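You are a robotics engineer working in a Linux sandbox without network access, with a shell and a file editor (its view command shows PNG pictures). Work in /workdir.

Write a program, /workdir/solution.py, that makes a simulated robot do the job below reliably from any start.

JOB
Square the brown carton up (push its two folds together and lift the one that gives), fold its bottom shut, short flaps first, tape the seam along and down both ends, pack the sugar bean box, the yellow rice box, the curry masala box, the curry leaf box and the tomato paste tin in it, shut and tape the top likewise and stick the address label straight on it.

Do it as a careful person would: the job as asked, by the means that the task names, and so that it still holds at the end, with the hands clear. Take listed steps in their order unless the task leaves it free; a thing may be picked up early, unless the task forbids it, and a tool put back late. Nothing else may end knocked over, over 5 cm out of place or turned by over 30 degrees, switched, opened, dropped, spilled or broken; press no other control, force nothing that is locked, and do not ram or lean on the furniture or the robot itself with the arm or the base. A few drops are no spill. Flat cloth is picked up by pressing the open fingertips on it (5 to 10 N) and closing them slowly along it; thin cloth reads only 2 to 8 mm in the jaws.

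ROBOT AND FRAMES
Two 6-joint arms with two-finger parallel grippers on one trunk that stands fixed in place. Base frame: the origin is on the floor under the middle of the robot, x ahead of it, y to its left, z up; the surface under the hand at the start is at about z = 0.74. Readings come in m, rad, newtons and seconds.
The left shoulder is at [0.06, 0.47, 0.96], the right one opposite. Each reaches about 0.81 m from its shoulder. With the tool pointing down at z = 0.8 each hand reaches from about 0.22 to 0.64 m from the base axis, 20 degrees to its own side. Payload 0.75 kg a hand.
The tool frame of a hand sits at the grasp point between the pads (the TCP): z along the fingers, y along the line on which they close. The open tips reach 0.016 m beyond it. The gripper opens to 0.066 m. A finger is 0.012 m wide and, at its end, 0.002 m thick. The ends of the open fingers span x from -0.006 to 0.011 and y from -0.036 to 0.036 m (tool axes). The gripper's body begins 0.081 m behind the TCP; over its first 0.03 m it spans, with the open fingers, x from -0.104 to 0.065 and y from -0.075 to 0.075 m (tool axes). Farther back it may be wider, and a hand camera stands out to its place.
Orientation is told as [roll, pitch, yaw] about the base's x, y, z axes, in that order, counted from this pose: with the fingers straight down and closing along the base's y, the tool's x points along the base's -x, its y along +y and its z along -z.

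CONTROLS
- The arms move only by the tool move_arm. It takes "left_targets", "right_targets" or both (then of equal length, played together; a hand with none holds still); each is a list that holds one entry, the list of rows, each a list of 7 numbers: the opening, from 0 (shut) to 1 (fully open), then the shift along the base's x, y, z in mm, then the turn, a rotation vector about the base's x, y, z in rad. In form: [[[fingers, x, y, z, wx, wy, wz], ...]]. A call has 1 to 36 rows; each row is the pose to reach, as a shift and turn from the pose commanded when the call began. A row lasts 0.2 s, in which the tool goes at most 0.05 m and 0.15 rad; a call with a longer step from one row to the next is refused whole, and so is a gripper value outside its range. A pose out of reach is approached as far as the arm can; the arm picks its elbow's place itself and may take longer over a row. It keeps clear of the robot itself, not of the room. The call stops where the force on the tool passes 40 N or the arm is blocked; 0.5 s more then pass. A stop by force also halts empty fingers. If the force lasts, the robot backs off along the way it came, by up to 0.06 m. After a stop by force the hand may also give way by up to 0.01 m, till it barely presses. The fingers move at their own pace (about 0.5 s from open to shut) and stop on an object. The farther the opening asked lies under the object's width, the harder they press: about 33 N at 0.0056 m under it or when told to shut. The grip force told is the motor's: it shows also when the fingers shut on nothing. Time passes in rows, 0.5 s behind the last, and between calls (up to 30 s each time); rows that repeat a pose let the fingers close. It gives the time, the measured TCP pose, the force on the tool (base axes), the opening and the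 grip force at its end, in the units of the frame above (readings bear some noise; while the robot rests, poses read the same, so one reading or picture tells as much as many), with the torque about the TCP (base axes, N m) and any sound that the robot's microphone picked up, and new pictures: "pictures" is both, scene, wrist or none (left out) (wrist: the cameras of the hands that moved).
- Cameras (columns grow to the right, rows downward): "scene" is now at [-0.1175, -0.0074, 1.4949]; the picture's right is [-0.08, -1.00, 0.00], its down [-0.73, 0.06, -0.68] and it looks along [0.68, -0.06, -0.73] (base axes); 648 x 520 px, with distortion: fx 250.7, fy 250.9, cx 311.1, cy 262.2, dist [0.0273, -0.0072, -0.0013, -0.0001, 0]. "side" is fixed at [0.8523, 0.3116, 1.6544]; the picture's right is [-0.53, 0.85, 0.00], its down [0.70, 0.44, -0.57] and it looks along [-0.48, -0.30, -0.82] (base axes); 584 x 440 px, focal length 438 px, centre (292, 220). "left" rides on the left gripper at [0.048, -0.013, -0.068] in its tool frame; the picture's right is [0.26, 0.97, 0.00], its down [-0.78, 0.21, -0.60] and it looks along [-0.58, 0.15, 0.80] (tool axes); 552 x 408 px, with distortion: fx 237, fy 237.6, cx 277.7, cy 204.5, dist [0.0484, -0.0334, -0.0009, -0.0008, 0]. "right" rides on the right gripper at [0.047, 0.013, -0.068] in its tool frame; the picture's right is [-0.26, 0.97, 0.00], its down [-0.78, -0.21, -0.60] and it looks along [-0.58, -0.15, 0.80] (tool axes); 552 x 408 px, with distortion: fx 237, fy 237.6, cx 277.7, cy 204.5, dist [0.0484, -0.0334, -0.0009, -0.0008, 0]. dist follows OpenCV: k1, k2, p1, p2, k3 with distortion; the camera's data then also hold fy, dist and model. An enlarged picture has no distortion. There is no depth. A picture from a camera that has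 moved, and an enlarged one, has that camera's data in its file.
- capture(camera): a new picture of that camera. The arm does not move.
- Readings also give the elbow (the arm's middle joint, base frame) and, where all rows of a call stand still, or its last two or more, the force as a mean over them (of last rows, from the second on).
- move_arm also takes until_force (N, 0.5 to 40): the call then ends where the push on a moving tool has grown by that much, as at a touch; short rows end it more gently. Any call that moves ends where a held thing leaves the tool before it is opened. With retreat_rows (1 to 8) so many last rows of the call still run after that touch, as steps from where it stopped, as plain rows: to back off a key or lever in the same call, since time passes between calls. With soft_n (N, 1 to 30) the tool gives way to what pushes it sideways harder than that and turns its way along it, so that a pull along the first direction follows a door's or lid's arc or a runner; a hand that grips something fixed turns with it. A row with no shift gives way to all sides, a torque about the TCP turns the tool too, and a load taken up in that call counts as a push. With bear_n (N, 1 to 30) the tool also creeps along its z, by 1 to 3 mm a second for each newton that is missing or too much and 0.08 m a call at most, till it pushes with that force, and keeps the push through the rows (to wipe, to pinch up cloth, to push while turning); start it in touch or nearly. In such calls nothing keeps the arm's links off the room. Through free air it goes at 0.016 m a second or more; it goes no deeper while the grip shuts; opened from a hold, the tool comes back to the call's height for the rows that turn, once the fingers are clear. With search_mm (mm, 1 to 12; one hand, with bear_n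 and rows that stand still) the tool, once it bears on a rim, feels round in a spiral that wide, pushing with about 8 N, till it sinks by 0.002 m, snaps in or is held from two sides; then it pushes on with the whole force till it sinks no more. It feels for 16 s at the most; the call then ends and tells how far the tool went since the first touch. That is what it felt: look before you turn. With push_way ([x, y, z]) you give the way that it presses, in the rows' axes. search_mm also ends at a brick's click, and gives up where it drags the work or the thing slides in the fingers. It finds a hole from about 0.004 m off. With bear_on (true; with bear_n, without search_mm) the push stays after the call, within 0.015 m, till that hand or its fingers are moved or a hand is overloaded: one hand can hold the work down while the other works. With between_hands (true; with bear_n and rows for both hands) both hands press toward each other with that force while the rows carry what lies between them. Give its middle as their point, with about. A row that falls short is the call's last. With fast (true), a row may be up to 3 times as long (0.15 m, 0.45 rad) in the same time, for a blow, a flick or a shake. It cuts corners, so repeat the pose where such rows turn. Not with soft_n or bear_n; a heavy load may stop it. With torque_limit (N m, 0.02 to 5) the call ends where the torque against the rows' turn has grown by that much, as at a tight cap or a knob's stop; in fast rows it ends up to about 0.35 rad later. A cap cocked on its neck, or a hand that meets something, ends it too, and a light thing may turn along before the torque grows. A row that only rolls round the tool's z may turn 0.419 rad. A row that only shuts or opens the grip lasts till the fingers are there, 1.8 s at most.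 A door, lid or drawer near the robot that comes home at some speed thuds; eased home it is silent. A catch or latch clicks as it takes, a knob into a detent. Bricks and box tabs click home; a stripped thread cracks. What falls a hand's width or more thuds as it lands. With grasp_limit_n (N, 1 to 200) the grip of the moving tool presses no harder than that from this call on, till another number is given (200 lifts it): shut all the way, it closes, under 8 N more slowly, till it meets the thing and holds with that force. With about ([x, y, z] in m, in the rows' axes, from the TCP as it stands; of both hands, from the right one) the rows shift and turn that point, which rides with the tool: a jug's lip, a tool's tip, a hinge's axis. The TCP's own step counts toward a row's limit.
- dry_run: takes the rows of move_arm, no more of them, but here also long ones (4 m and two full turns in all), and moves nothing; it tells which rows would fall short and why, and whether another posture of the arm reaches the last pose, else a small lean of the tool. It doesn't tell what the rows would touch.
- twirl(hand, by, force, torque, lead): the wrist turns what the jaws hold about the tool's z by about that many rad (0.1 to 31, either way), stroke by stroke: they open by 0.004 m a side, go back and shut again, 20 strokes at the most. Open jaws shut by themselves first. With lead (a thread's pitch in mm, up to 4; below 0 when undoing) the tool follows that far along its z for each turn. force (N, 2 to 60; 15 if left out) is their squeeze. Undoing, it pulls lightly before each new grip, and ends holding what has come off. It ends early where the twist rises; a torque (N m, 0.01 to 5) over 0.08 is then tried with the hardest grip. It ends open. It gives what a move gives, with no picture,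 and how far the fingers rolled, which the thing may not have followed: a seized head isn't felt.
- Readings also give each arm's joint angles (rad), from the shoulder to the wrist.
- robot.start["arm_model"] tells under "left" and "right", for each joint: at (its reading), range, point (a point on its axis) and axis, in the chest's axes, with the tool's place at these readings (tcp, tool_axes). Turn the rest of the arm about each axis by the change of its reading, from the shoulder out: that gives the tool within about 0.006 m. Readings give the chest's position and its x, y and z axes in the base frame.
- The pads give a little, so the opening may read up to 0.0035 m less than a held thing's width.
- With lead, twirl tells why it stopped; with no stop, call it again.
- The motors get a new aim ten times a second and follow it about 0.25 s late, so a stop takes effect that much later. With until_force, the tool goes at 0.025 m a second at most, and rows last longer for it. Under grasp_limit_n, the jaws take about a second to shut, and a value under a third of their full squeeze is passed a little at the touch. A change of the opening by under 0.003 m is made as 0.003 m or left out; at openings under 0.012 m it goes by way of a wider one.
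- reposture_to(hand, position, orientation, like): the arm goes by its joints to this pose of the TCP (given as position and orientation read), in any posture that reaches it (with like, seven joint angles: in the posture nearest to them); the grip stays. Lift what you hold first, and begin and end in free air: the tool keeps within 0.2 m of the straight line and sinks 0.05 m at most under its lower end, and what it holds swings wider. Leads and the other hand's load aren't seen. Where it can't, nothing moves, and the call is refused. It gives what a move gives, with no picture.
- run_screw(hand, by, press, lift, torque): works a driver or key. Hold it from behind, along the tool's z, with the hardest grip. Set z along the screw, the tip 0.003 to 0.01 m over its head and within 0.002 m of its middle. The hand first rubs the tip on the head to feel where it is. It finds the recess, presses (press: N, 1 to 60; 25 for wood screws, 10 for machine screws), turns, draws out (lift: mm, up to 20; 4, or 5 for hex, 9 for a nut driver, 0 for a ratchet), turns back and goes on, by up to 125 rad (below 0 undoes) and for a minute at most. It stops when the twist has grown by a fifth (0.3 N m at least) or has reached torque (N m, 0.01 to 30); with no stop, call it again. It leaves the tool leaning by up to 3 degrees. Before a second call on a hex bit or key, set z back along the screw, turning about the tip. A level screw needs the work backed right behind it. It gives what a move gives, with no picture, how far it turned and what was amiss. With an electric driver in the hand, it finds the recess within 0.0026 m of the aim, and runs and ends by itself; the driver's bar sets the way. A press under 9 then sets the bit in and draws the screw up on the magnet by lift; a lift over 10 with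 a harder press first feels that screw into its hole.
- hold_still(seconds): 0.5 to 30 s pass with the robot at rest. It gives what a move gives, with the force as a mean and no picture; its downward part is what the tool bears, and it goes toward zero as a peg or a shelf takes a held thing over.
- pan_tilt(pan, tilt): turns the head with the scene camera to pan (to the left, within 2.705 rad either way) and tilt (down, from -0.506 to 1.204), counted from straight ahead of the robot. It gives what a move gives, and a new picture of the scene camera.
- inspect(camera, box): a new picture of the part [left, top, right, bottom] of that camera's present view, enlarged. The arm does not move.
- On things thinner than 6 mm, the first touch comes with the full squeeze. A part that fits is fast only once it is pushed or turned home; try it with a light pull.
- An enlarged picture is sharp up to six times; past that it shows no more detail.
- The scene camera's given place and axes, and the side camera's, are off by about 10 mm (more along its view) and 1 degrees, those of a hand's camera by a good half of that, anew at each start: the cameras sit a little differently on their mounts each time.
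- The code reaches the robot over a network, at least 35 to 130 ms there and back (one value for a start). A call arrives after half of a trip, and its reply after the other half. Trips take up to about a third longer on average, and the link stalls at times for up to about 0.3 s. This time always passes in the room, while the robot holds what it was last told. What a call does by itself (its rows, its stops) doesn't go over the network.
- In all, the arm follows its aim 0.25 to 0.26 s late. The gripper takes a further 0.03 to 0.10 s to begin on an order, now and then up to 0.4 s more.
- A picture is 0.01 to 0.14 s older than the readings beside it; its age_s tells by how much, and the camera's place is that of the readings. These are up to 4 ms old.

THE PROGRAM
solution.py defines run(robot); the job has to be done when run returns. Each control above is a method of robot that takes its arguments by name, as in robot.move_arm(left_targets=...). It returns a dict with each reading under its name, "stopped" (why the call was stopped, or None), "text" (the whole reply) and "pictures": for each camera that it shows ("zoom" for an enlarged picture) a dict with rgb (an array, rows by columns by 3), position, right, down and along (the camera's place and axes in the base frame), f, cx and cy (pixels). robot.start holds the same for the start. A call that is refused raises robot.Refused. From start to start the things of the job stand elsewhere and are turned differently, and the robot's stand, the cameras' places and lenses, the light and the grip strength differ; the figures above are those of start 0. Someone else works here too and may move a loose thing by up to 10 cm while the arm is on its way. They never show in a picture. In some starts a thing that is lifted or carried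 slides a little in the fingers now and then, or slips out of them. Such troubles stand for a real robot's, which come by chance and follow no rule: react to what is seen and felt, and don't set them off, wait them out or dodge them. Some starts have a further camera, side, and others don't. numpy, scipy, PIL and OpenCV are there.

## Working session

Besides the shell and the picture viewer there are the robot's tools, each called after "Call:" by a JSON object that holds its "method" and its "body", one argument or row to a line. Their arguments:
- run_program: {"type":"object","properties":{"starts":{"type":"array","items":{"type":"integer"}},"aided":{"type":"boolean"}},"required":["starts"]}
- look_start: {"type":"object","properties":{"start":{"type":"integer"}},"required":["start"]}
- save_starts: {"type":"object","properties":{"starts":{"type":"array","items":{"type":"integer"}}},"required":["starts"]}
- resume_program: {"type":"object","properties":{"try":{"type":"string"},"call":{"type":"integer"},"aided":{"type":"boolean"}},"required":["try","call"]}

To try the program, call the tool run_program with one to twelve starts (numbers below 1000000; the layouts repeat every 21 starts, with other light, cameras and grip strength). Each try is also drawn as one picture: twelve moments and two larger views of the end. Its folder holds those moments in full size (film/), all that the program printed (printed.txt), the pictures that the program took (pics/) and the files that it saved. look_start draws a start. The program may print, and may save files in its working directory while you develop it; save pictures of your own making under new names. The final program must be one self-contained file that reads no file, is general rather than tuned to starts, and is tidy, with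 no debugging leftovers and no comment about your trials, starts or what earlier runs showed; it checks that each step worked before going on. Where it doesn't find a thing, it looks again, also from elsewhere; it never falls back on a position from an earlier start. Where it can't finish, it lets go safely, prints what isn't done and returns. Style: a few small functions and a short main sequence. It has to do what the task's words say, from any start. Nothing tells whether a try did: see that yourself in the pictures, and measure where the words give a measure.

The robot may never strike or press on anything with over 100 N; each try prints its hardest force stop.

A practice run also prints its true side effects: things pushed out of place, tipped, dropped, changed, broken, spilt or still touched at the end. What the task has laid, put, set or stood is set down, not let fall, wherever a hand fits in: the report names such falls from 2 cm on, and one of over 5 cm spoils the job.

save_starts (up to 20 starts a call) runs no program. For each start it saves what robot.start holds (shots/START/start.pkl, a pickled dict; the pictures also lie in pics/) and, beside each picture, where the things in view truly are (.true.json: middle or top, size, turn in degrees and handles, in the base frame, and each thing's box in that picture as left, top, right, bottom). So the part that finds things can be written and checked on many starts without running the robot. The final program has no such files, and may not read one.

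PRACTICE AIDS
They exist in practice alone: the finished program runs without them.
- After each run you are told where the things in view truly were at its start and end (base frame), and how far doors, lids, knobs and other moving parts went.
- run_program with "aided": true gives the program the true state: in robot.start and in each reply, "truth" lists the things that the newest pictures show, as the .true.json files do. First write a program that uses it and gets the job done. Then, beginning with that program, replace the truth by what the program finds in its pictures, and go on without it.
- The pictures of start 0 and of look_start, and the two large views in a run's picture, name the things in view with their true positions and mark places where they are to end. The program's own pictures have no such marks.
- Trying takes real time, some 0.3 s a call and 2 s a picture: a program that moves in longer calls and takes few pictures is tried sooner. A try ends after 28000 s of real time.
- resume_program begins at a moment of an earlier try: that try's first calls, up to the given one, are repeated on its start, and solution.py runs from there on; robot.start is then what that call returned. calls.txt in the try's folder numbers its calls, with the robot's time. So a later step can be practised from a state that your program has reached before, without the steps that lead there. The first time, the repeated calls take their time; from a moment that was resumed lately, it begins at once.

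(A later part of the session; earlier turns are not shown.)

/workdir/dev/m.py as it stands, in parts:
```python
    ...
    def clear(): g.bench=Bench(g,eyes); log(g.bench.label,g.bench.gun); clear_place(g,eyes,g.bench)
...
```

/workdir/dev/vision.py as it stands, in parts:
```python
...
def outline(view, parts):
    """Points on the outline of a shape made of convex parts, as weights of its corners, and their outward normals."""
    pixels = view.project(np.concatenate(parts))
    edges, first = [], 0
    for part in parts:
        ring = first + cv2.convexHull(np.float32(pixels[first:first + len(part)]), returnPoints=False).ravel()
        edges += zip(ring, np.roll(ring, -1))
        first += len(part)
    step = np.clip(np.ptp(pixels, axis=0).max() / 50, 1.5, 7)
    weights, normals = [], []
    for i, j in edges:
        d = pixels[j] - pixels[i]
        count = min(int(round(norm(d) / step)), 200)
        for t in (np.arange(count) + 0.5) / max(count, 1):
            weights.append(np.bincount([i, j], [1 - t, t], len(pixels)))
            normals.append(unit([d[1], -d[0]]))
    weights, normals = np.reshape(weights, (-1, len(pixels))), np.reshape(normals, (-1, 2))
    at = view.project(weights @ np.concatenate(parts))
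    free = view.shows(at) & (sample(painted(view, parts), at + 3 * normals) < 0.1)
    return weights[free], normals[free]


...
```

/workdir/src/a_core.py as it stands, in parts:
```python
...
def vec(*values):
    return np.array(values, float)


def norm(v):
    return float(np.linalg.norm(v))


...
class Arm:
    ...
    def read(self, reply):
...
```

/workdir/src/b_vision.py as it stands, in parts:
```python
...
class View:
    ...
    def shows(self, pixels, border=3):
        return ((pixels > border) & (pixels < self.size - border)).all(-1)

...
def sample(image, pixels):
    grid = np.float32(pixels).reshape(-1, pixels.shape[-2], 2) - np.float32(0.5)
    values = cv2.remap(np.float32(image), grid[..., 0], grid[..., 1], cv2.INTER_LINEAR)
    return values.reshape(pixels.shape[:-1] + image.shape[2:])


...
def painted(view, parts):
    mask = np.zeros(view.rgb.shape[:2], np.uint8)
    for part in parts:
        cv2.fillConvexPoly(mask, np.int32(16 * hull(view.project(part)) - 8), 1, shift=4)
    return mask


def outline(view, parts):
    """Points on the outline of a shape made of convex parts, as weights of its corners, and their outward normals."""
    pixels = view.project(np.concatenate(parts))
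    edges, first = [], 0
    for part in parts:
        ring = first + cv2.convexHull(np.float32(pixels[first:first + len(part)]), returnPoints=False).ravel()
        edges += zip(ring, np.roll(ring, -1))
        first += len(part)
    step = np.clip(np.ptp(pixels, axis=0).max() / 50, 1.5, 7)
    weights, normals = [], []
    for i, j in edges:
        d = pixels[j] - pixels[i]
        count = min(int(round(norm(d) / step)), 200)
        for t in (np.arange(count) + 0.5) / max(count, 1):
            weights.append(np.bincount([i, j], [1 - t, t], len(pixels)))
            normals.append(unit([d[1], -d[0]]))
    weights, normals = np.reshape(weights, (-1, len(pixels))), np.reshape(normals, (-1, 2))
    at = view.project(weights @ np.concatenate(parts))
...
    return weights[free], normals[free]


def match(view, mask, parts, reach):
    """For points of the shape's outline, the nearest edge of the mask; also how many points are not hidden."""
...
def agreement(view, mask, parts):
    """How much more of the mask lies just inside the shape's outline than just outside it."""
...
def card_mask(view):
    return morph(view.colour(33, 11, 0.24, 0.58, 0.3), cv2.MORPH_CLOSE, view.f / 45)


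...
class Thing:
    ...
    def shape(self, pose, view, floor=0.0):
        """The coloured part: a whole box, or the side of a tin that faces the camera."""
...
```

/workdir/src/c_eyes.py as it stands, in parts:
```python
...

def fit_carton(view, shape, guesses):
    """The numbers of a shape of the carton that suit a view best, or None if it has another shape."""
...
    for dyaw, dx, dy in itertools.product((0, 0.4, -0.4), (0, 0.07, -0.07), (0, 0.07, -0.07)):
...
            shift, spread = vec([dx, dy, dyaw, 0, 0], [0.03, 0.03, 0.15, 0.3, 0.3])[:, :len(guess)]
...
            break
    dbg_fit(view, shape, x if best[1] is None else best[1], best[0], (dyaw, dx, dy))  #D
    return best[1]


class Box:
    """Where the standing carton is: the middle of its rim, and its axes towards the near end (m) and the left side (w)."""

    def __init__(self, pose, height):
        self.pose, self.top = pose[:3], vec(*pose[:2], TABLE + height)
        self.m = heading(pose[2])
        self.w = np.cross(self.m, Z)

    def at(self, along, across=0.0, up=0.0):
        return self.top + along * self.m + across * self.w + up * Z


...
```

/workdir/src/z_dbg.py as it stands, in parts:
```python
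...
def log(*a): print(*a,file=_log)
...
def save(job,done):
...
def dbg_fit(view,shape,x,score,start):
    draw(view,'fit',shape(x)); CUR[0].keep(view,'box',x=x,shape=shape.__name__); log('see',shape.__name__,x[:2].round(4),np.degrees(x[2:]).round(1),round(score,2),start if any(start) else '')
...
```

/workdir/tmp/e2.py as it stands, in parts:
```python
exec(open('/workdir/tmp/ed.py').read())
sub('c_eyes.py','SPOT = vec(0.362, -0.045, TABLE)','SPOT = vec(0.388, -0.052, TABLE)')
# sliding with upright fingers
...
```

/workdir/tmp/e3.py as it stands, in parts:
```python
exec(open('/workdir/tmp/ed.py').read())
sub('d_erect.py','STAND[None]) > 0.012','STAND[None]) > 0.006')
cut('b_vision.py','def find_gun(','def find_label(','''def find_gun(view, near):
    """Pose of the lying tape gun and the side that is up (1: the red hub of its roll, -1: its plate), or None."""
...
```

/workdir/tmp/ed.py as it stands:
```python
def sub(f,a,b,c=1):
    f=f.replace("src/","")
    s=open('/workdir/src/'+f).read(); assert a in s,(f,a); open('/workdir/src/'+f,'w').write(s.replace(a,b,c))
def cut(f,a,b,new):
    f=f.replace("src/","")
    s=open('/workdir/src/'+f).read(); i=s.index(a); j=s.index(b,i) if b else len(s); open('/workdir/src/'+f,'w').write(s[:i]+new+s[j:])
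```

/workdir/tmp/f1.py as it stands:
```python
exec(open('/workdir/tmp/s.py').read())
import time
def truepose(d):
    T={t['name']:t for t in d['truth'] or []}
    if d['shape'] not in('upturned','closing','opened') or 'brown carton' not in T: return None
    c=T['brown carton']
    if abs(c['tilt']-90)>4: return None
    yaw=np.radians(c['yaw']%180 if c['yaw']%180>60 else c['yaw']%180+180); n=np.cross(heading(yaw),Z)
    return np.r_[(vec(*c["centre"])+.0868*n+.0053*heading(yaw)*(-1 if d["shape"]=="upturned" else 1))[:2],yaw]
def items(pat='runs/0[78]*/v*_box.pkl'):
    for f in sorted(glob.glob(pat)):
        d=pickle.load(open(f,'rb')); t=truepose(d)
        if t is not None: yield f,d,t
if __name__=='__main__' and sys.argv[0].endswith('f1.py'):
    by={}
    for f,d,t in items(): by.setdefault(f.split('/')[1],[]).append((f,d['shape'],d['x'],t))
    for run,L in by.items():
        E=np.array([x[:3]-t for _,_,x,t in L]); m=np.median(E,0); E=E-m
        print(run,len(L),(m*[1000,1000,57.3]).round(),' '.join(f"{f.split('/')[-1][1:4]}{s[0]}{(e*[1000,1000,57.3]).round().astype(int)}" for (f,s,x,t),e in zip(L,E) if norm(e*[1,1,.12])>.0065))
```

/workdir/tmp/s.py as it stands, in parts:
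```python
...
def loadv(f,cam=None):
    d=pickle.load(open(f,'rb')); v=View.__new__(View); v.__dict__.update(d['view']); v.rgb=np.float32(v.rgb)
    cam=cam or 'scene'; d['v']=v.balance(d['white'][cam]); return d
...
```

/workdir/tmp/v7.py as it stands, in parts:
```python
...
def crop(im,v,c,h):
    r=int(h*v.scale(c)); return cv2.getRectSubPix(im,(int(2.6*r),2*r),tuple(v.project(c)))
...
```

View /workdir/tmp/m.png

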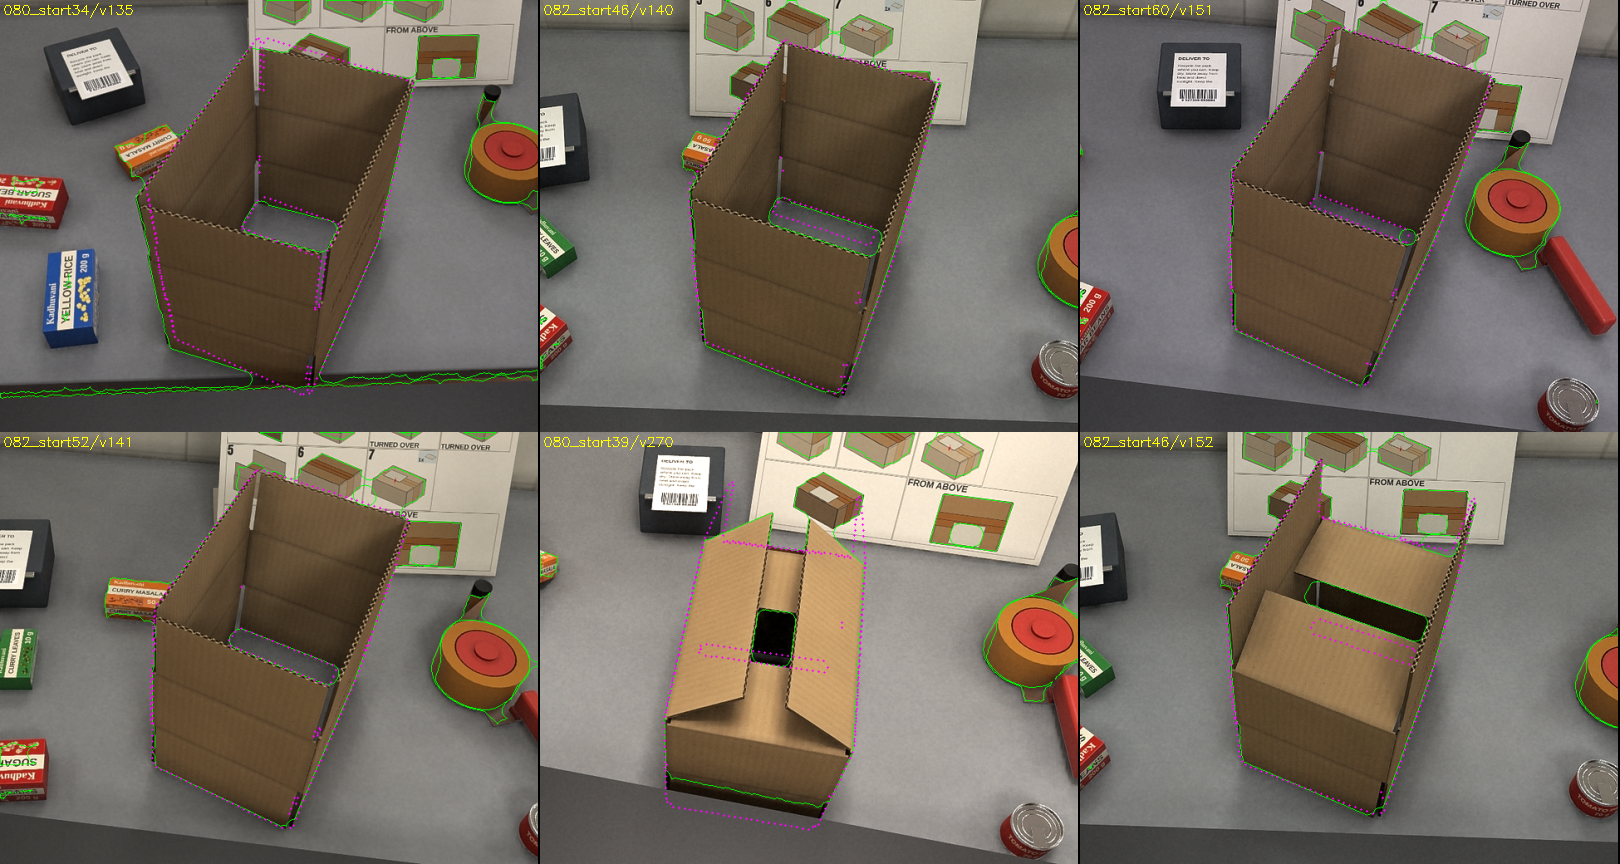

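```bash
cd /workdir; cat > tmp/e.py <<'EOF'
exec(open('/workdir/tmp/ed.py').read())
sub('b_vision.py',"""    free = view.shows(at) & (sample(painted(view, parts), at + 3 * normals) < 0.1)
""","""    free = view.shows(at) & (sample(painted(view, parts), at[:, None] + [[3], [8]] * normals[:, None]) < 0.1).all(1)
""")
cut('c_eyes.py',"def fit_carton","class Box",'''def fit_carton(view, shape, guesses):
    """The numbers of a shape of the carton that suit a view best, or None if it has another shape."""
    mask, best = card_mask(view), (0, None)
    for dyaw, dx, dy in itertools.product((0, 0.4, -0.4), (0, 0.07, -0.07), (0, 0.07, -0.07)):
        for guess, first in itertools.product(guesses, (0, 2)):
            shift, spread = vec([dx, dy, dyaw, 0, 0], [0.03, 0.03, 0.15, 0.3, 0.3])[:, :len(guess)]
            x, support = fit([view], [mask], shape, guess + shift, spread, (0.06, 0.03, 0.015, 0.008, 0.004, 0.004)[first:])
            share = agreement(view, mask, shape(x))
            if share > 0.66 and share + support > best[0]:
                best = share + support, x
        if best[0] > 1.3:
            break
    dbg_fit(view, shape, x if best[1] is None else best[1], best[0], (dyaw, dx, dy))  #D
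    return best[1]


''')
EOF
python3 tmp/e.py; cat > tmp/f3.py <<'EOF'
exec(open('/workdir/tmp/f1.py').read())
rs=np.random.RandomState(0); by={}
_fit=fit; N=[0]; last=[]
def fit(*a,**k):
    N[0]+=1; r=_fit(*a,**k); last.append(r); return r
prev=None
for f,d,t in items(sys.argv[1]):
    if prev is not None and prev[0]==d['shape'] and norm(prev[1]-d['x'])<.02: continue
    prev=d['shape'],d['x']
    d=loadv(f); v=d['v']; sh=globals()[d['shape']]; a=np.degrees(d['x'][3:])
    A=[(-35,-35)] if d['shape']=='opened' else [(0,0),(70,0)] if a[0]<45 else [(95,0),(95,55)] if a[1]<30 else [(95,55),(95,15)] if a[1]<75 else [(90,90),(90,55)]
    g=t+rs.randn(3)*[.006,.006,.03]; N[0]=0; last.clear(); t0=time.time()
    x=fit_carton(v,sh,[np.r_[g,np.radians(k)] for k in A])
    if x is None: print(f,'NONE'); continue
    s=[r[1] for r in last if r[0] is x][0]
    by.setdefault(f.split('/')[1],[]).append((f,d['shape'],x,t,s,agreement(v,card_mask(v),sh(x)),N[0],d['x']))
for run,L in by.items():
    E=np.array([l[2][:3]-l[3] for l in L]); m=np.median(E,0); E=E-m
    print(run,len(L),(m*[1000,1000,57.3]).round(),'sup',np.round([min(l[4] for l in L),np.median([l[4] for l in L])],2),' '.join(f"{l[0].split('/')[-1][1:4]}{l[1][0]}{(e*[1000,1000,57.3]).round().astype(int)}s{l[4]:.2f}a{l[5]:.2f}n{l[6]}" for l,e in zip(L,E) if norm(e*[1,1,.12])>.006 or l[6]>4 or np.abs(l[2]-l[7])[3:].max()>.25))
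EOF
(OMP_NUM_THREADS=1 python3 tmp/f3.py 'runs/07*/v*_box.pkl' > tmp/o1.txt &  OMP_NUM_THREADS=1 python3 tmp/f3.py 'runs/08*/v*_box.pkl' > tmp/o2.txt; wait); cat tmp/o1.txt tmp/o2.txt | cut -c1-250; grep -h " [lr] p\[" runs/08[02]*/log.txt | grep -c . ; for d in runs/08[02]* runs/074*; do grep -h -A2 "held" $d/log.txt | grep -o "dp\[[^]]*\]" | tr -s ' ' | tr '\n' ' '; echo; done | grep dp
```

```text
070_start1 7 [-2. -1.  0.] sup [0.6  0.65] 
070_start2 11 [-2.  1.  1.] sup [0.62 0.75] 125u[-8  4 -1]s0.82a0.91n4
070_start4 4 [-0.  1.  1.] sup [0.66 0.73] 126u[-6  3  0]s0.76a0.83n4
070_start5 11 [-6.  3.  1.] sup [0.63 0.79] 124u[-6  3  0]s0.85a0.85n4
070_start6 11 [-1. -0.  1.] sup [0.68 0.77] 126u[-6  2  0]s0.79a0.96n4 527c[-1  1  0]s0.80a0.94n4
071_start1 1 [-2. -2. -0.] sup [0.76 0.76] 
074_start0 9 [4. 3. 1.] sup [0.68 0.84] 240u[-7  3  0]s0.92a0.95n4
074_start11 11 [-2. -3.  0.] sup [0.61 0.83] 
074_start12 9 [-1. -0. -0.] sup [0.7  0.79] 
074_start3 11 [-3. -3.  1.] sup [0.6  0.71] 122u[-12   6  -1]s0.71a0.88n4
074_start8 8 [-1.  2.  1.] sup [0.6  0.76] 
074_start9 8 [ 1. -0. -0.] sup [0.57 0.64] 230u[-5  3  1]s0.90a0.90n4 394u[-6  3  0]s0.58a0.87n4 473u[-7  3  0]s0.64a0.86n4
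runs/080_start36/v152_box.pkl NONE
runs/080_start36/v155_box.pkl NONE
runs/080_start36/v157_box.pkl NONE
runs/080_start36/v160_box.pkl NONE
runs/080_start36/v162_box.pkl NONE
runs/080_start36/v165_box.pkl NONE
080_start30 8 [-4. -3. -0.] sup [0.65 0.75] 167u[ 6 -1  0]s0.65a0.83n4 224u[-3  0  0]s0.76a0.96n4
080_start34 9 [-1.  1.  0.] sup [0.52 0.81] 135u[-23  10  -1]s0.52a0.85n8
080_start35 6 [-2. -1.  1.] sup [0.66 0.74] 
080_start39 7 [-5. -0. -0.] sup [0.57 0.84] 173u[-5  3  0]s0.69a0.84n4 270u[ 1 -1  0]s0.86a0.88n4
080_start40 5 [2. 5. 1.] sup [0.66 0.76] 
082_start41 3 [-5.  3. -0.] sup [0.33 0.8 ] 155u[-25  21  -3]s0.33a0.74n108 176u[0 0 0]s0.80a0.90n4
082_start46 4 [0. 1. 1.] sup [0.53 0.59] 
082_start48 8 [1. 1. 0.] sup [0.61 0.77] 
082_start51 9 [-1. -1. -0.] sup [0.59 0.76] 260u[ 6 -2  0]s0.62a0.84n4
082_start52 8 [2. 3. 0.] sup [0.62 0.71] 236u[1 0 0]s0.71a0.90n4
082_start54 7 [-1. -0.  0.] sup [0.68 0.87] 141u[-7  3  0]s0.90a0.93n4
082_start56 8 [ 1. -2.  0.] sup [0.68 0.72] 
082_start58 5 [-3.  4.  1.] sup [0.68 0.75] 219u[ 8 -1  0]s0.71a0.89n4 230u[ 8 -1  0]s0.68a0.88n4
082_start59 4 [-2.  0.  0.] sup [0.53 0.6 ] 190u[-8  3  0]s0.74a0.84n4
082_start60 9 [-1. -1.  0.] sup [0.54 0.6 ] 163u[1 0 0]s0.55a0.83n4 165u[1 0 0]s0.54a0.82n4 250u[ 1 -1  0]s0.66a0.85n4
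838
dp[7 0 2] dp[-3 7 2] dp[-1 -5 14] dp[2 4 7] dp[-1 -1 0] dp[1 3 3] dp[ 0 -2 1] dp[0 3 3] 
dp[6 0 7] dp[-6 5 -1] dp[-3 -4 8] dp[2 3 8] dp[ 4 -1 3] dp[-3 4 2] dp[2 3 8] dp[-2 -8 10] dp[ 0 -4 16] 
dp[7 0 6] dp[-5 5 1] dp[-2 -4 8] dp[3 3 9] 
dp[7 0 9] dp[-7 8 3] dp[ 0 -6 8] dp[2 2 8] dp[ 0 -4 15] dp[0 0 0] dp[ 1 -5 2] dp[-1 1 6] dp[ 3 -3 1] dp[0 0 1] 
dp[ 7 -1 12] dp[-5 6 -3] dp[-1 -4 13] dp[3 4 6] 
dp[12 -5 41] dp[-5 6 2] 
dp[ 7 -1 6] dp[-3 5 -3] dp[-2 -4 9] dp[3 2 4] dp[ 4 -1 5] dp[-1 4 1] dp[3 2 3] dp[-2 -5 10] dp[ 1 -4 16] dp[ 2 -6 16] dp[0 0 0] dp[-1 -5 2] dp[2 1 4] dp[-1 -5 7] dp[2 2 4] 
dp[0 0 0] dp[ 0 0 -1] dp[6 0 2] dp[-4 6 2] dp[ 1 -5 14] dp[2 3 7] dp[ 4 -2 6] dp[-2 4 4] dp[3 0 3] dp[1 3 1] dp[2 4 9] dp[-1 -6 12] dp[ 0 -5 15] 
dp[6 1 6] dp[-5 5 -5] dp[-1 -6 11] dp[3 3 6] dp[0 0 0] dp[ 2 1 -3] dp[ 4 -1 4] dp[-4 5 0] dp[3 4 8] dp[-2 -6 11] dp[ 0 -4 16] 
dp[ 8 1 10] dp[-8 6 0] dp[-2 -4 13] dp[2 2 6] dp[ 3 -1 5] dp[-2 4 2] dp[3 3 9] dp[-2 -7 11] dp[ 0 -3 16] 
dp[7 2 8] dp[-6 6 -1] dp[ 0 -5 10] dp[2 1 4] dp[-5 -5 5] dp[2 3 5] dp[ 4 -2 4] dp[-3 4 3] dp[ 4 4 10] dp[-3 -8 11] dp[-2 -4 15] 
dp[0 0 0] dp[ 0 0 -2] 
dp[ 8 0 13] dp[-5 6 1] dp[-1 -5 15] dp[3 3 8] dp[1 0 0] dp[1 3 3] dp[1 0 0] dp[1 2 1] 
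dp[ 7 -1 10] dp[-5 4 -1] dp[-1 -5 10] dp[3 3 7] 
dp[ 8 0 11] dp[-7 6 -2] dp[5 0 8] dp[-5 5 0] dp[-1 -5 18] dp[3 3 7] dp[ 4 -2 6] dp[-2 4 4] dp[3 4 9] dp[-1 -7 11] dp[ 1 -4 15] 
dp[ 8 -2 11] dp[-5 5 1] dp[ 0 -5 11] dp[2 2 8] dp[ 3 -1 5] dp[-3 4 2] dp[3 2 8] dp[-2 -6 12] dp[ 1 -3 15] 
dp[ 7 -1 11] dp[-8 6 -1] dp[-1 -4 11] dp[3 3 9] dp[ 5 -1 6] dp[-2 4 5] dp[3 4 8] dp[-2 -8 11] dp[ 0 -4 16] dp[ 0 -1 1] dp[0 0 0] dp[ 3 -1 -1] dp[0 0 0] dp[ 2 -3 1] dp[1 0 0] 
dp[8 0 7] dp[-8 5 0] dp[-1 -5 10] dp[2 2 8] dp[5 0 6] dp[-2 4 5] dp[2 6 8] dp[-1 -6 12] dp[ 1 -5 15] 
dp[7 0 5] dp[-5 7 0] dp[-3 -5 11] dp[3 4 5] dp[ 5 -1 6] dp[-3 4 4] dp[3 0 1] dp[1 2 0] dp[3 3 9] dp[-2 -8 10] dp[-1 -4 15] dp[ 1 -1 1] dp[1 1 0] dp[ 1 -1 0] dp[1 0 0] 
dp[8 0 9] dp[-6 6 1] dp[-2 -5 10] dp[3 4 9] dp[ 5 -2 5] dp[-3 4 2] dp[3 4 9] dp[-1 -6 12] dp[ 0 -3 15] 
dp[8 0 9] dp[-5 4 0] dp[-1 -5 9] dp[2 3 8] dp[ 0 -1 1] dp[1 2 3] dp[ 0 -1 1] dp[1 2 3] 
```

```bash
cd /workdir; sed -n '/folding the short/,$p' runs/082_start58/log.txt | grep -v "^tape\|gun lies\|gun at hand" | cut -c1-170 | head -75; ls runs/082_start58/pics | grep scene.png; ls runs/082_start58/*.png
```

```text
checkpoint 219 folding the short bottom flaps 374 cpu 17
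see upturned [ 0.3889 -0.0536] [159.5 100.4  -0.7] 0.9 
[220]  fbf=-1 ftf=-0 kbf=-1 lbf=95 rbf=96 rw=88 ([0.348, -0.136, 0.876], -21.0, 90)
[225] held fbf=84 ftf=2 kbf=74 kw=92 lbf=90 lw=88 rbf=95 rw=88 ([0.348, -0.138, 0.876], -21.0, 90)
[225]  l p[ 0.404 -0.015  0.956] dp[-1 -5 15] dR[-1.5 -0.2  0. ] f[ 3 -5  8] w0.0 q[0.8 0.7 1.  0.7 1.2 1.8]
[225]  r p[ 0.376 -0.093  0.95 ] dp[3 3 8] dR[ 1.1 -1.  -0.2] f[3 3 8] w0.0 q[0.8 0.2 1.9 0.6 0.5 2.2]
see upturned [ 0.3887 -0.0557] [159.7  91.9  50. ] 0.88 
[230]  fbf=51 ftf=2 kbf=44 lbf=89 rbf=95 rw=88 ([0.348, -0.138, 0.876], -21.0, 90)
[234] hold l p[ 0.311 -0.029  0.943] dp[ 2 -3 15] dR[-1.7 -1.  -0.1] f[ 0 -2 18] w0.0651 q[ 1.2  0.6  1.1 -0.2  1.2 -2.3]
[242] pinch r p[ 0.312 -0.364  0.77 ] dp[1 1 1] dR[-0.4  0.2 -0.1] f[ 0 -1  0] w0.0217 q[ 0.4  0.3  2.4 -0.   0.5  0.3]
[243] led r p[ 0.334 -0.362  0.77 ] dp[0 0 1] dR[-0.1  0.   0.4] f[-7 -3  4] w0.0217 q[ 0.4  0.3  2.3 -0.   0.5  0.3]
[243] gun [[0.412, -0.338, 0.769], 7.0, 0]
[252] gun [[0.412, -0.338, 0.769], 7.0, 0]
[254] pinch r p[ 0.375 -0.356  0.762] dp[ 1  1 -1] dR[ 0.  -0.2  0.2] f[-3 -1  6] w0.022 q[ 0.5  0.4  2.6 -2.7  0.7 -0. ]
gun [ 1.4  0.3 -0.8] [-0.1  0.1 -0.1] 0.34
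gun [ 1.6  0.1 -2.2] [ 0.   0.7 -0. ] 0.59
  263 (-0.016, -0.04, 3) [ 1.  1. -3.] [-9. 10. -0.] 
  264 (0.016, -0.04, 3) [-17.  -6.  -2.] [-12.  10.  -1.] r
  265 (0.016, -0.04, 3) [-15.  -6.  -1.] [-12.   9.  -1.] 
  266 (0.016, -0.012, 3) [-15.  -8.   0.] [ 1. -7. -9.] r
  267 (0.011, 0.001, 5) [-4. -1.  4.] [ 5. -9. -8.] r
  268 (0.013, 0.007, 8) [-3.  0.  1.] [-8. 10.  1.] 
  269 (0.02, -0.011, 10) [-17.  -1.  11.] [-8.  7.  3.] 
  270 (0.02, -0.011, 10) [-19.  -1.   8.] [-10.   6.   2.] r
  271 (0.08, -0.011, 10) [-47. -12.  -4.] [-16.   8.  -1.] 
[272]  text: ['heard: snap']
[281] gun [[0.417, -0.336, 0.769], 7.0, 1]
[281] down r p[ 0.374 -0.356  0.758] dp[-1  1 -1] dR[-0.  -0.1  0.4] f[ 2  2 -8] w0.0217 q[ 0.5  0.5  2.7 -2.8  0.9  0. ]
[284] TROUBLE the roller is stuck tape_shut:1600 start_tape:1540 roll:1514 to:1504
[284]  l p[0.332 0.42  1.049] dp[ 2  0 -1] dR[ 0.1  0.1 -0.1] f[ 2 -1  0] w0.0658 q[ 0.2 -0.3  1.9 -0.   1.5  0.2]
[284]  r p[ 0.332 -0.42   1.044] dp[ 2  0 -6] dR[-0.7  0.9 -0.1] f[ 1  0 -3] w0.0528 q[ 0.2 -0.3  1.9 -0.   1.5  0.2]
[285]  fbf=88 ftf=1 kbf=90 ktf=-1 kw=90 lbf=90 ([0.297, -0.085, 0.876], -6.0, 90)
see upturned [0.3063 0.0058] [174.5  91.3  84.6] 0.93 (0, -0.07, 0.07)
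[286]  fbf=88 ftf=1 kbf=90 ktf=-1 kw=90 lbf=90 ([0.297, -0.085, 0.876], -6.0, 90)
[293] held fbf=88 kbf=90 ktf=-0 kw=90 lbf=90 lw=90 rbf=95 rw=90 ([0.297, -0.084, 0.876], -6.0, 90)
[293]  l p[0.311 0.051 0.941] dp[1 0 0] dR[-0.   0.3 -0.2] f[1 0 5] w0.0 q[0.8 0.2 1.8 0.8 0.7 1.8]
[293]  r p[ 0.303 -0.038  0.944] dp[1 3 3] dR[ 0.5 -0.2 -0.4] f[ 1  1 10] w0.0 q[0.9 0.2 1.9 0.6 0.6 2.1]
see upturned [0.306  0.0062] [174.5  91.9  84.2] 0.93 
[298]  fbf=89 ftf=1 kbf=90 ktf=-1 kw=90 lbf=90 ([0.297, -0.084, 0.876], -6.0, 90)
[302] hold l p[0.222 0.011 0.943] dp[ 0 -3 15] dR[-1.6 -1.1 -0.6] f[-2 -3 23] w0.0661 q[ 1.3  0.4  1.5 -0.3  1.2 -1.8]
[308] gun [[0.417, -0.336, 0.769], 7.0, 0]
[311] pinch r p[ 0.378 -0.355  0.763] dp[-1 -1  0] dR[-0.3 -0.2  0.3] f[1 2 0] w0.0217 q[ 0.5  0.4  2.6 -2.7  0.7 -0. ]
gun [ 1.5  0.1 -0.6] [ 0.   3.3 -0.1] 0.47
gun [ 2.1 -0.  -2.7] [0.3 0.9 0.2] 0.5
  320 (-0.016, -0.04, 3) [ 0. -0. -9.] [-10.  10.  -1.] 
  321 (0.016, -0.04, 3) [-21.  -8.  -7.] [-14.   8.  -1.] r
  322 (0.016, -0.012, 3) [-21.  -8.   1.] [ 3. -9. -9.] r
  323 (0.011, 0.001, 5) [-15.  -6.  -4.] [-7.  3. -4.] 
  324 (0.013, 0.007, 8) [-10.  -2.  -4.] [-10.   9.   2.] 
  325 (0.013, 0.012, 8) [-4. -2. -0.] [ 4. -7. -6.] 
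  326 (0.02, -0.011, 10) [-12.   2.  20.] [-7.  6.  8.] r
  327 (0.08, -0.011, 10) [-9.  4. 19.] [-6.  6.  8.] 
  331 (0.08, -0.011, 10) [-7.  5. 20.] [-4.  2.  4.] 
[332]  text: ['heard: snap']
  332 (0.16, -0.011, 15) [-8.  7. 18.] [-3.  7.  6.] 
  333 (0.24, -0.011, 25) [-10.   5.  16.] [-1.  1.  7.] r
  336 (0.256, -0.002, 25) [-1.  2.  3.] [-1. -7. -7.] 
  337 (0.27, -0.004, 30) [2. 1. 2.] [-0.  0. -2.] 
  338 (0.274, -0.008, 45) [ 1. -1.  1.] [-1. -1. -3.] 
  339 (0.266, -0.016, 58) [ 1. -1.  0.] [-1.  0. -2.] 
  340 (0.248, -0.016, 58) [ 6.  1. -6.] [ 6.  7. -4.] r
  341 (0.226, -0.018, 58) [17.  5. -9.] [10.  6. -5.] r
  342 (0.226, -0.035, 58) [15.  4. -4.] [ 7.  1. -1.] 
  343 (0.226, -0.058, 57) [15.  5. -3.] [ 6. -1. -1.] 
  344 (0.228, -0.058, 50) [13.  3. -7.] [ 5.  1. -7.] 
  345 (0.231, -0.058, 44) [13.  5. -2.] [ 7.  2. -5.] 
  346 (0.234, -0.058, 38) [15.  7. -1.] [ 6.  2. -4.] 
  347 (0.238, -0.058, 32) [15.  7.  1.] [ 5.  0. -4.] 
  348 (0.29, -0.045, 35) [ 1. -0.  2.] [-3. -5. -5.] 
  349 (0.31, 0.03, 50) [1. 1. 1.] [-4. -6. -7.] 
[350]  text: ['heard: snap']
[358] gun [[0.42, -0.336, 0.769], 6.0, 0]
[358] down r p[ 0.378 -0.356  0.762] dp[4 1 4] dR[ 0.4 -1.2  0.1] f[4 2 0] w0.0217 q[ 0.5  0.5  2.6 -2.7  0.8 -0. ]
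[361] TROUBLE the tape tore tape_shut:1601 finish_tape:1560
[361]  l p[0.331 0.42  1.049] dp[ 1  0 -1] dR[ 0.   0.3 -0.2] f[ 1 -1  0] w0.0658 q[ 0.2 -0.3  1.9  0.   1.5  0.2]
000_scene.png
231_scene.png
236_scene.png
325_scene.png
407_scene.png
488_scene.png
runs/082_start58/film.png
runs/082_start58/fit185.png
runs/082_start58/fit186.png
runs/082_start58/fit207.png
runs/082_start58/fit219.png
runs/082_start58/fit220.png
runs/082_start58/fit230.png
runs/082_start58/fit286.png
runs/082_start58/fit298.png
runs/082_start58/fit363.png
runs/082_start58/fit375.png
runs/082_start58/gun258.png
runs/082_start58/gun262.png
runs/082_start58/gun315.png
runs/082_start58/gun319.png
runs/082_start58/gun391.png
runs/082_start58/gun395.png
```

```bash
cd /workdir; cat > tmp/r6.py <<'EOF'
import re,glob,sys
for f in sorted(glob.glob(f'runs/{sys.argv[1]}*/log.txt')):
    row=[]
    for l in open(f):
        m=re.match(r'\s+(\d+) \((.*?)\) \[(.*?)\] \[(.*?)\] ?(r*)',l)
        if not m: continue
        pt=[float(a) for a in m[2].split(',')]; d=[int(float(a)) for a in m[3].split()]
        if pt[0]==-0.016:
            if row: print(*row)
            row=[f.split('/')[1][2:].replace('_start','/'),m[1]]
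        elif pt[0]<.1 and not (pt[0]==.08 and row[-1].startswith('S8')):
            tag='W' if pt[0]==.016 else 'E' if pt[0]==.011 else 'C' if pt[0]==.013 else 'S2' if pt[0]<.05 else 'S8'
            row.append(f"{tag}({pt[0]*1000+d[0]:.0f},{pt[1]*1000+d[2]:.0f}){m[5]}")
    if row: print(*row)
EOF
python3 tmp/r6.py 08
```

```text
0/30 199 W(-1,-50)r W(3,-51) W(3,-15)r E(5,-1) C(5,0) S2(3,-20)r S2(3,-31)r S8(40,-22)r
0/30 271 W(1,-58) W(4,-57) W(4,-14)r E(6,1) C(6,7)r S2(2,-25)r S2(2,-35) S8(30,-24)
0/30 358
0/34 178 W(-2,-40)r W(0,-40) W(2,-15)r E(5,0) C(11,8) S2(11,7)r S8(73,8)r
0/34 427 W(-5,-40)r W(-4,-13)r E(1,2)r C(14,10) S2(16,8) S8(73,8)rr
0/35 173 W(-3,-38)r W(-1,-39) W(1,-15)r E(5,1) C(11,11) S2(16,9)r S8(74,9)rr
0/39 238 W(-3,-43)r W(-2,-43) W(0,-12)r E(4,3) C(3,3) S2(3,-1) S2(1,-4) S8(52,-21)
0/39 305 W(4,-52)r W(10,-56) W(9,-24)r E(10,-19) C(9,-8)r S2(20,9)
0/40 173 W(1,-51) W(6,-50)r W(6,-21) E(5,0) C(4,-2) S2(4,-20)r S2(4,-29)r S8(40,-25)
2/48 172 W(-3,-47)r W(-2,-47) W(0,-18)r E(0,-6) C(5,4) C(12,9) S2(9,7)r S8(71,7)rr
2/48 422 W(-4,-39)r W(-2,-38) W(0,-10)r E(3,4) C(7,11) C(14,16) S2(15,9) S8(76,9)
2/51 217 W(-4,-48)r W(-3,-14)r E(1,-1) C(2,2) C(9,9) S2(8,6)r S8(71,8)rr
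2/51 469 W(-5,-37)r W(-4,-11)r E(6,9)r C(14,9) S2(16,8) S8(74,8)rr
2/52 187 W(-4,-51)r W(-3,-51) W(-2,-14)r E(4,2)r C(3,-1) C(11,11) S2(9,6) S8(70,6)r
2/52 436 W(-6,-41)r W(-5,-13)r E(1,3)r C(12,7) S2(13,6) S8(72,6)rr
2/54 185 W(-4,-37)r W(-3,-16)r E(8,8) C(11,11) S2(14,8)r S8(75,8)rr
2/54 411 W(-8,-38)r W(-7,-11)r E(3,6)r C(11,8) S2(12,7) S8(73,7)rr
2/56 225 W(-3,-38)r W(-1,-38) W(1,-18)r E(4,0) C(12,10) S2(10,9)r S8(74,8)r
2/56 462 W(-5,-34)r W(-4,-8)r E(5,8) C(13,11) S2(16,9)r S8(75,9)rr
2/58 263 W(-1,-42)r W(1,-41) W(1,-12)r E(7,5)r C(10,8) S2(3,0) S2(1,-3)r S8(33,-15)
2/58 320 W(-5,-47)r W(-5,-11)r E(-4,-3) C(3,3) C(9,12) S2(8,9)r S8(71,8)
2/58 396 W(-4,-45)r W(-3,-45) W(-1,-12)r E(3,3) C(8,5) C(14,13) S2(15,10) S8(73,10)
2/59 236 W(-4,-48)r W(-3,-48) W(-1,-13)r E(5,1)r C(4,0) C(12,9) S2(8,6) S8(71,7)r
2/60 209 W(-4,-38)r W(-4,-15)r E(6,7) C(11,10) S2(8,7)r S8(74,8)r
2/60 446 W(-7,-37)r W(-6,-9)r E(2,8) C(11,10) S2(13,8)r S8(73,8)rr
```

```bash
cd /workdir; python3 -c "
from PIL import Image
fs=['runs/082_start58/fit286.png','runs/082_start58/fit363.png','runs/082_start58/pics/488_scene.png']
W=Image.new('RGB',(1800,520))
for i,f in enumerate(fs):
    im=Image.open(f)
    if i==2: im=im.crop((230,200,410,356))
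    W.paste(im.resize((600,520),Image.LANCZOS),(i*600,0))
W.save('tmp/m.png')
"; sed -n '/361\] TROUBLE/,$p' runs/082_start58/log.txt | grep -A22 " 396 " | cut -c1-100; grep -i "tape\|strip" runs/082_start58/printed.txt | head; ls runs/082_start58/film
```

```text
  396 (-0.016, -0.04, 3) [ 2.  1. -7.] [-2.  2. -6.] 
  397 (0.016, -0.04, 3) [-20.  -6.  -5.] [-14.   9.  -1.] r
  398 (0.016, -0.04, 3) [-19.  -6.  -5.] [-15.   8.  -1.] 
  399 (0.016, -0.012, 3) [-17.  -7.  -0.] [ 2. -9. -9.] r
  400 (0.011, 0.001, 5) [-8. -0.  2.] [ 4. -8. -7.] 
  401 (0.013, 0.007, 8) [-5.  1. -2.] [-9.  9. -0.] 
  402 (0.013, 0.012, 8) [1. 2. 1.] [ 6. -9. -9.] 
  403 (0.02, -0.011, 10) [-5.  6. 21.] [-5.  6.  8.] 
  404 (0.08, -0.011, 10) [-7.  6. 21.] [-5.  6.  8.] 
  408 (0.08, -0.011, 10) [-5.  6. 21.] [-3.  3.  4.] 
[409]  text: ['heard: snap']
  409 (0.16, -0.011, 15) [-7.  8. 20.] [-4.  6.  7.] 
  410 (0.24, -0.011, 25) [-9.  7. 18.] [-2.  0.  7.] 
  413 (0.256, -0.002, 25) [2. 1. 2.] [-1. -7. -7.] 
  414 (0.27, -0.004, 30) [3. 1. 0.] [-1. -1. -2.] 
  415 (0.274, -0.008, 45) [ 3. -2. -2.] [-1. -1. -3.] 
  416 (0.266, -0.016, 58) [ 2. -0. -1.] [-0.  0. -1.] 
  417 (0.248, -0.016, 58) [ 7.  1. -8.] [ 6.  6. -4.] 
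  418 (0.226, -0.018, 58) [ 17.   4. -10.] [10.  6. -4.] 
  419 (0.226, -0.035, 58) [16.  5. -5.] [ 6. -0. -1.] 
  420 (0.226, -0.058, 57) [16.  4. -4.] [ 7. -0. -0.] 
  421 (0.228, -0.058, 50) [13.  3. -7.] [ 6.  1. -8.] 
  422 (0.231, -0.058, 44) [14.  5. -3.] [ 6. -0. -6.] 
FAILED shutting and taping the bottom the tape tore
00_0s.png
01_41s.png
02_83s.png
03_114s.png
04_166s.png
05_233s.png
06_329s.png
07_447s.png
08_590s.png
09_656s.png
10_768s.png
11_809s.png
```

View /workdir/tmp/m.png

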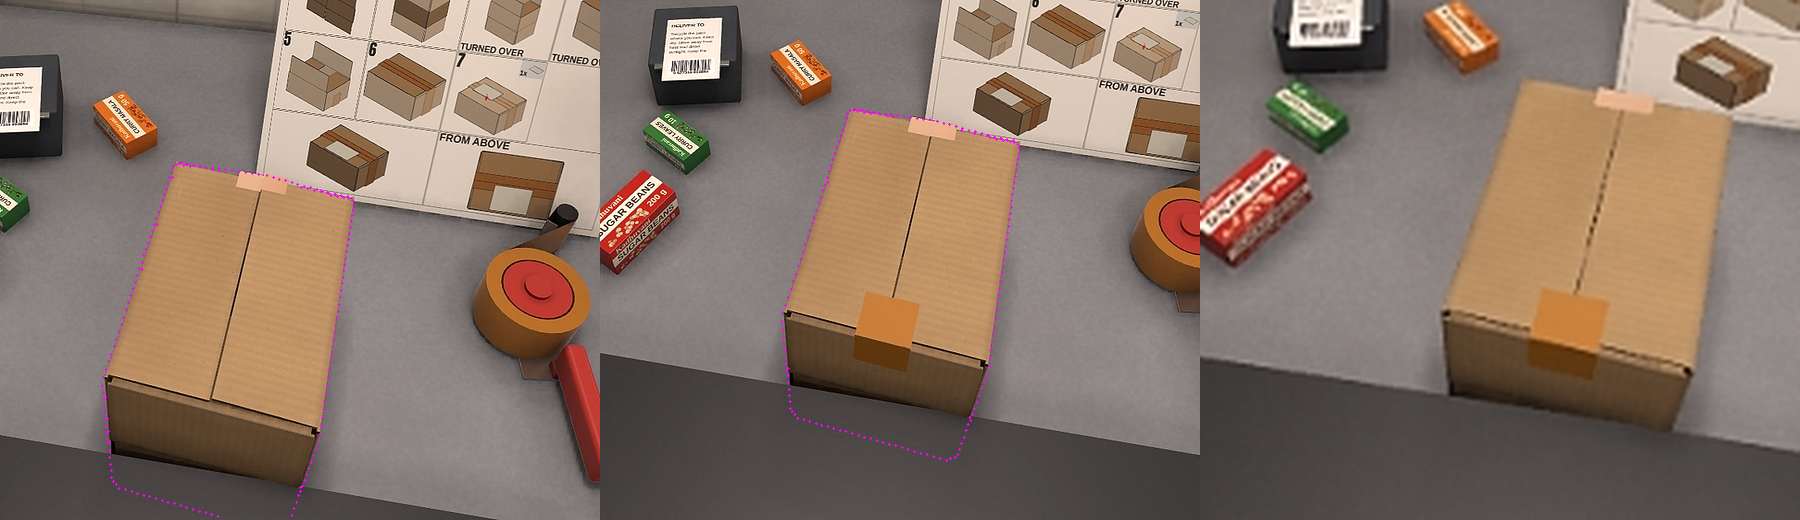

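```bash
cd /workdir; cat > tmp/r7.py <<'EOF'
import re,glob,sys
for f in sorted(glob.glob(f'runs/{sys.argv[1]}*/log.txt')):
    row=[]
    for l in open(f):
        m=re.match(r'\s+(\d+) \((.*?)\) \[(.*?)\] \[(.*?)\] ?(r*)',l)
        if 'snap' in l and row: row.append('SNAP')
        if not m: continue
        pt=[float(a) for a in m[2].split(',')]; d=[int(float(a)) for a in m[3].split()]; F=[int(float(a)) for a in m[4].split()]
        if pt[0]==-0.016:
            if row: print(*row)
            row=[f.split('/')[1][2:].replace('_start','/'),m[1]]
        elif abs(pt[1]+.011)<1e-6 or pt[0]==.226:
            row.append(f"{pt[0]*100:.0f}:{d[0] if pt[0]==.226 else d[2]},{d[1]}/{F[0] if pt[0]==.226 else F[2]}{m[5]}")
    if row: print(*row)
EOF
python3 tmp/r7.py 082
```

```text
2/48 172 2:18,5/8r 8:18,8/8rr 8:19,7/5 16:19,9/8rr 24:17,7/2rr 23:17,4/10r 23:15,4/6r 23:16,4/7 SNAP
2/48 422 2:20,9/5 8:20,9/3 8:21,9/0 SNAP 16:21,12/2 24:20,10/4 23:17,2/9 23:16,4/7 23:17,5/7
2/51 217 2:17,4/8r 8:19,7/10rr 8:19,7/6 16:19,9/10rr 24:17,9/2rr 23:15,3/11 23:14,5/7r 23:14,3/6 SNAP
2/51 469 2:19,2/5 8:19,4/4rr 8:19,3/1 16:20,7/3rr 24:18,6/4rr 23:15,1/9r 23:13,2/10 23:13,1/6r SNAP 23:13,2/8r SNAP
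2/52 187 2:17,4/10 8:17,7/9r 8:18,7/7r 16:17,6/9rr 24:16,6/2rr 23:19,2/11r 23:17,3/8r 23:16,3/7 SNAP
2/52 436 2:17,7/5 8:17,8/6rr 8:17,7/2 16:18,9/3rr 24:17,8/3rr 23:18,1/11r 23:17,2/7r SNAP 23:17,3/7r SNAP
2/54 185 2:19,3/6r 8:19,5/7rr 8:19,5/3 16:19,7/5rr 24:15,7/2rr 23:16,3/11r 23:13,3/7r 23:13,3/6 SNAP
2/54 411 2:18,6/3 8:18,10/3rr 8:18,9/0 16:18,10/3rr 24:17,11/1rr 23:16,7/10r 23:17,9/6r SNAP 23:16,9/7r SNAP
2/56 225 2:20,4/8r 8:19,7/6r 8:20,6/3 16:19,4/4rr 24:16,9/3rr 23:18,2/12r 23:18,3/8r 23:17,2/9 SNAP
2/56 462 2:20,8/4r 8:20,11/3rr 8:20,10/0 16:19,10/2rr 24:16,10/3rr 23:15,4/10r 23:12,4/10 23:12,3/7r SNAP 23:11,1/7r SNAP
2/58 263 2:11,-1/3 2:8,-1/2r 8:-4,-12/-1 SNAP
2/58 320 2:20,2/8r 8:19,4/8 8:20,5/4 SNAP 16:18,7/6 24:16,5/7r 23:17,5/10r 23:15,4/7 23:15,5/6 SNAP
2/58 396 2:21,6/8 8:21,6/8 8:21,6/4 SNAP 16:20,8/7 24:18,7/7 23:17,4/10 23:16,5/6 23:16,4/7
2/59 236 2:17,3/10 8:18,7/8r 8:18,6/6 16:17,8/9rr 24:16,5/1rr 23:17,2/11r 23:16,3/7r 23:16,3/7 SNAP
2/60 209 2:18,1/6r 8:19,4/6r 8:19,4/3 16:18,7/6rr 24:16,7/2rr 23:17,3/11r 23:16,3/7r 23:16,2/7 SNAP
2/60 446 2:19,6/5r 8:19,8/4rr 8:19,7/1 16:19,8/4rr 24:17,9/2rr 23:16,4/11r 23:14,3/5r SNAP 23:14,3/6r SNAP
```

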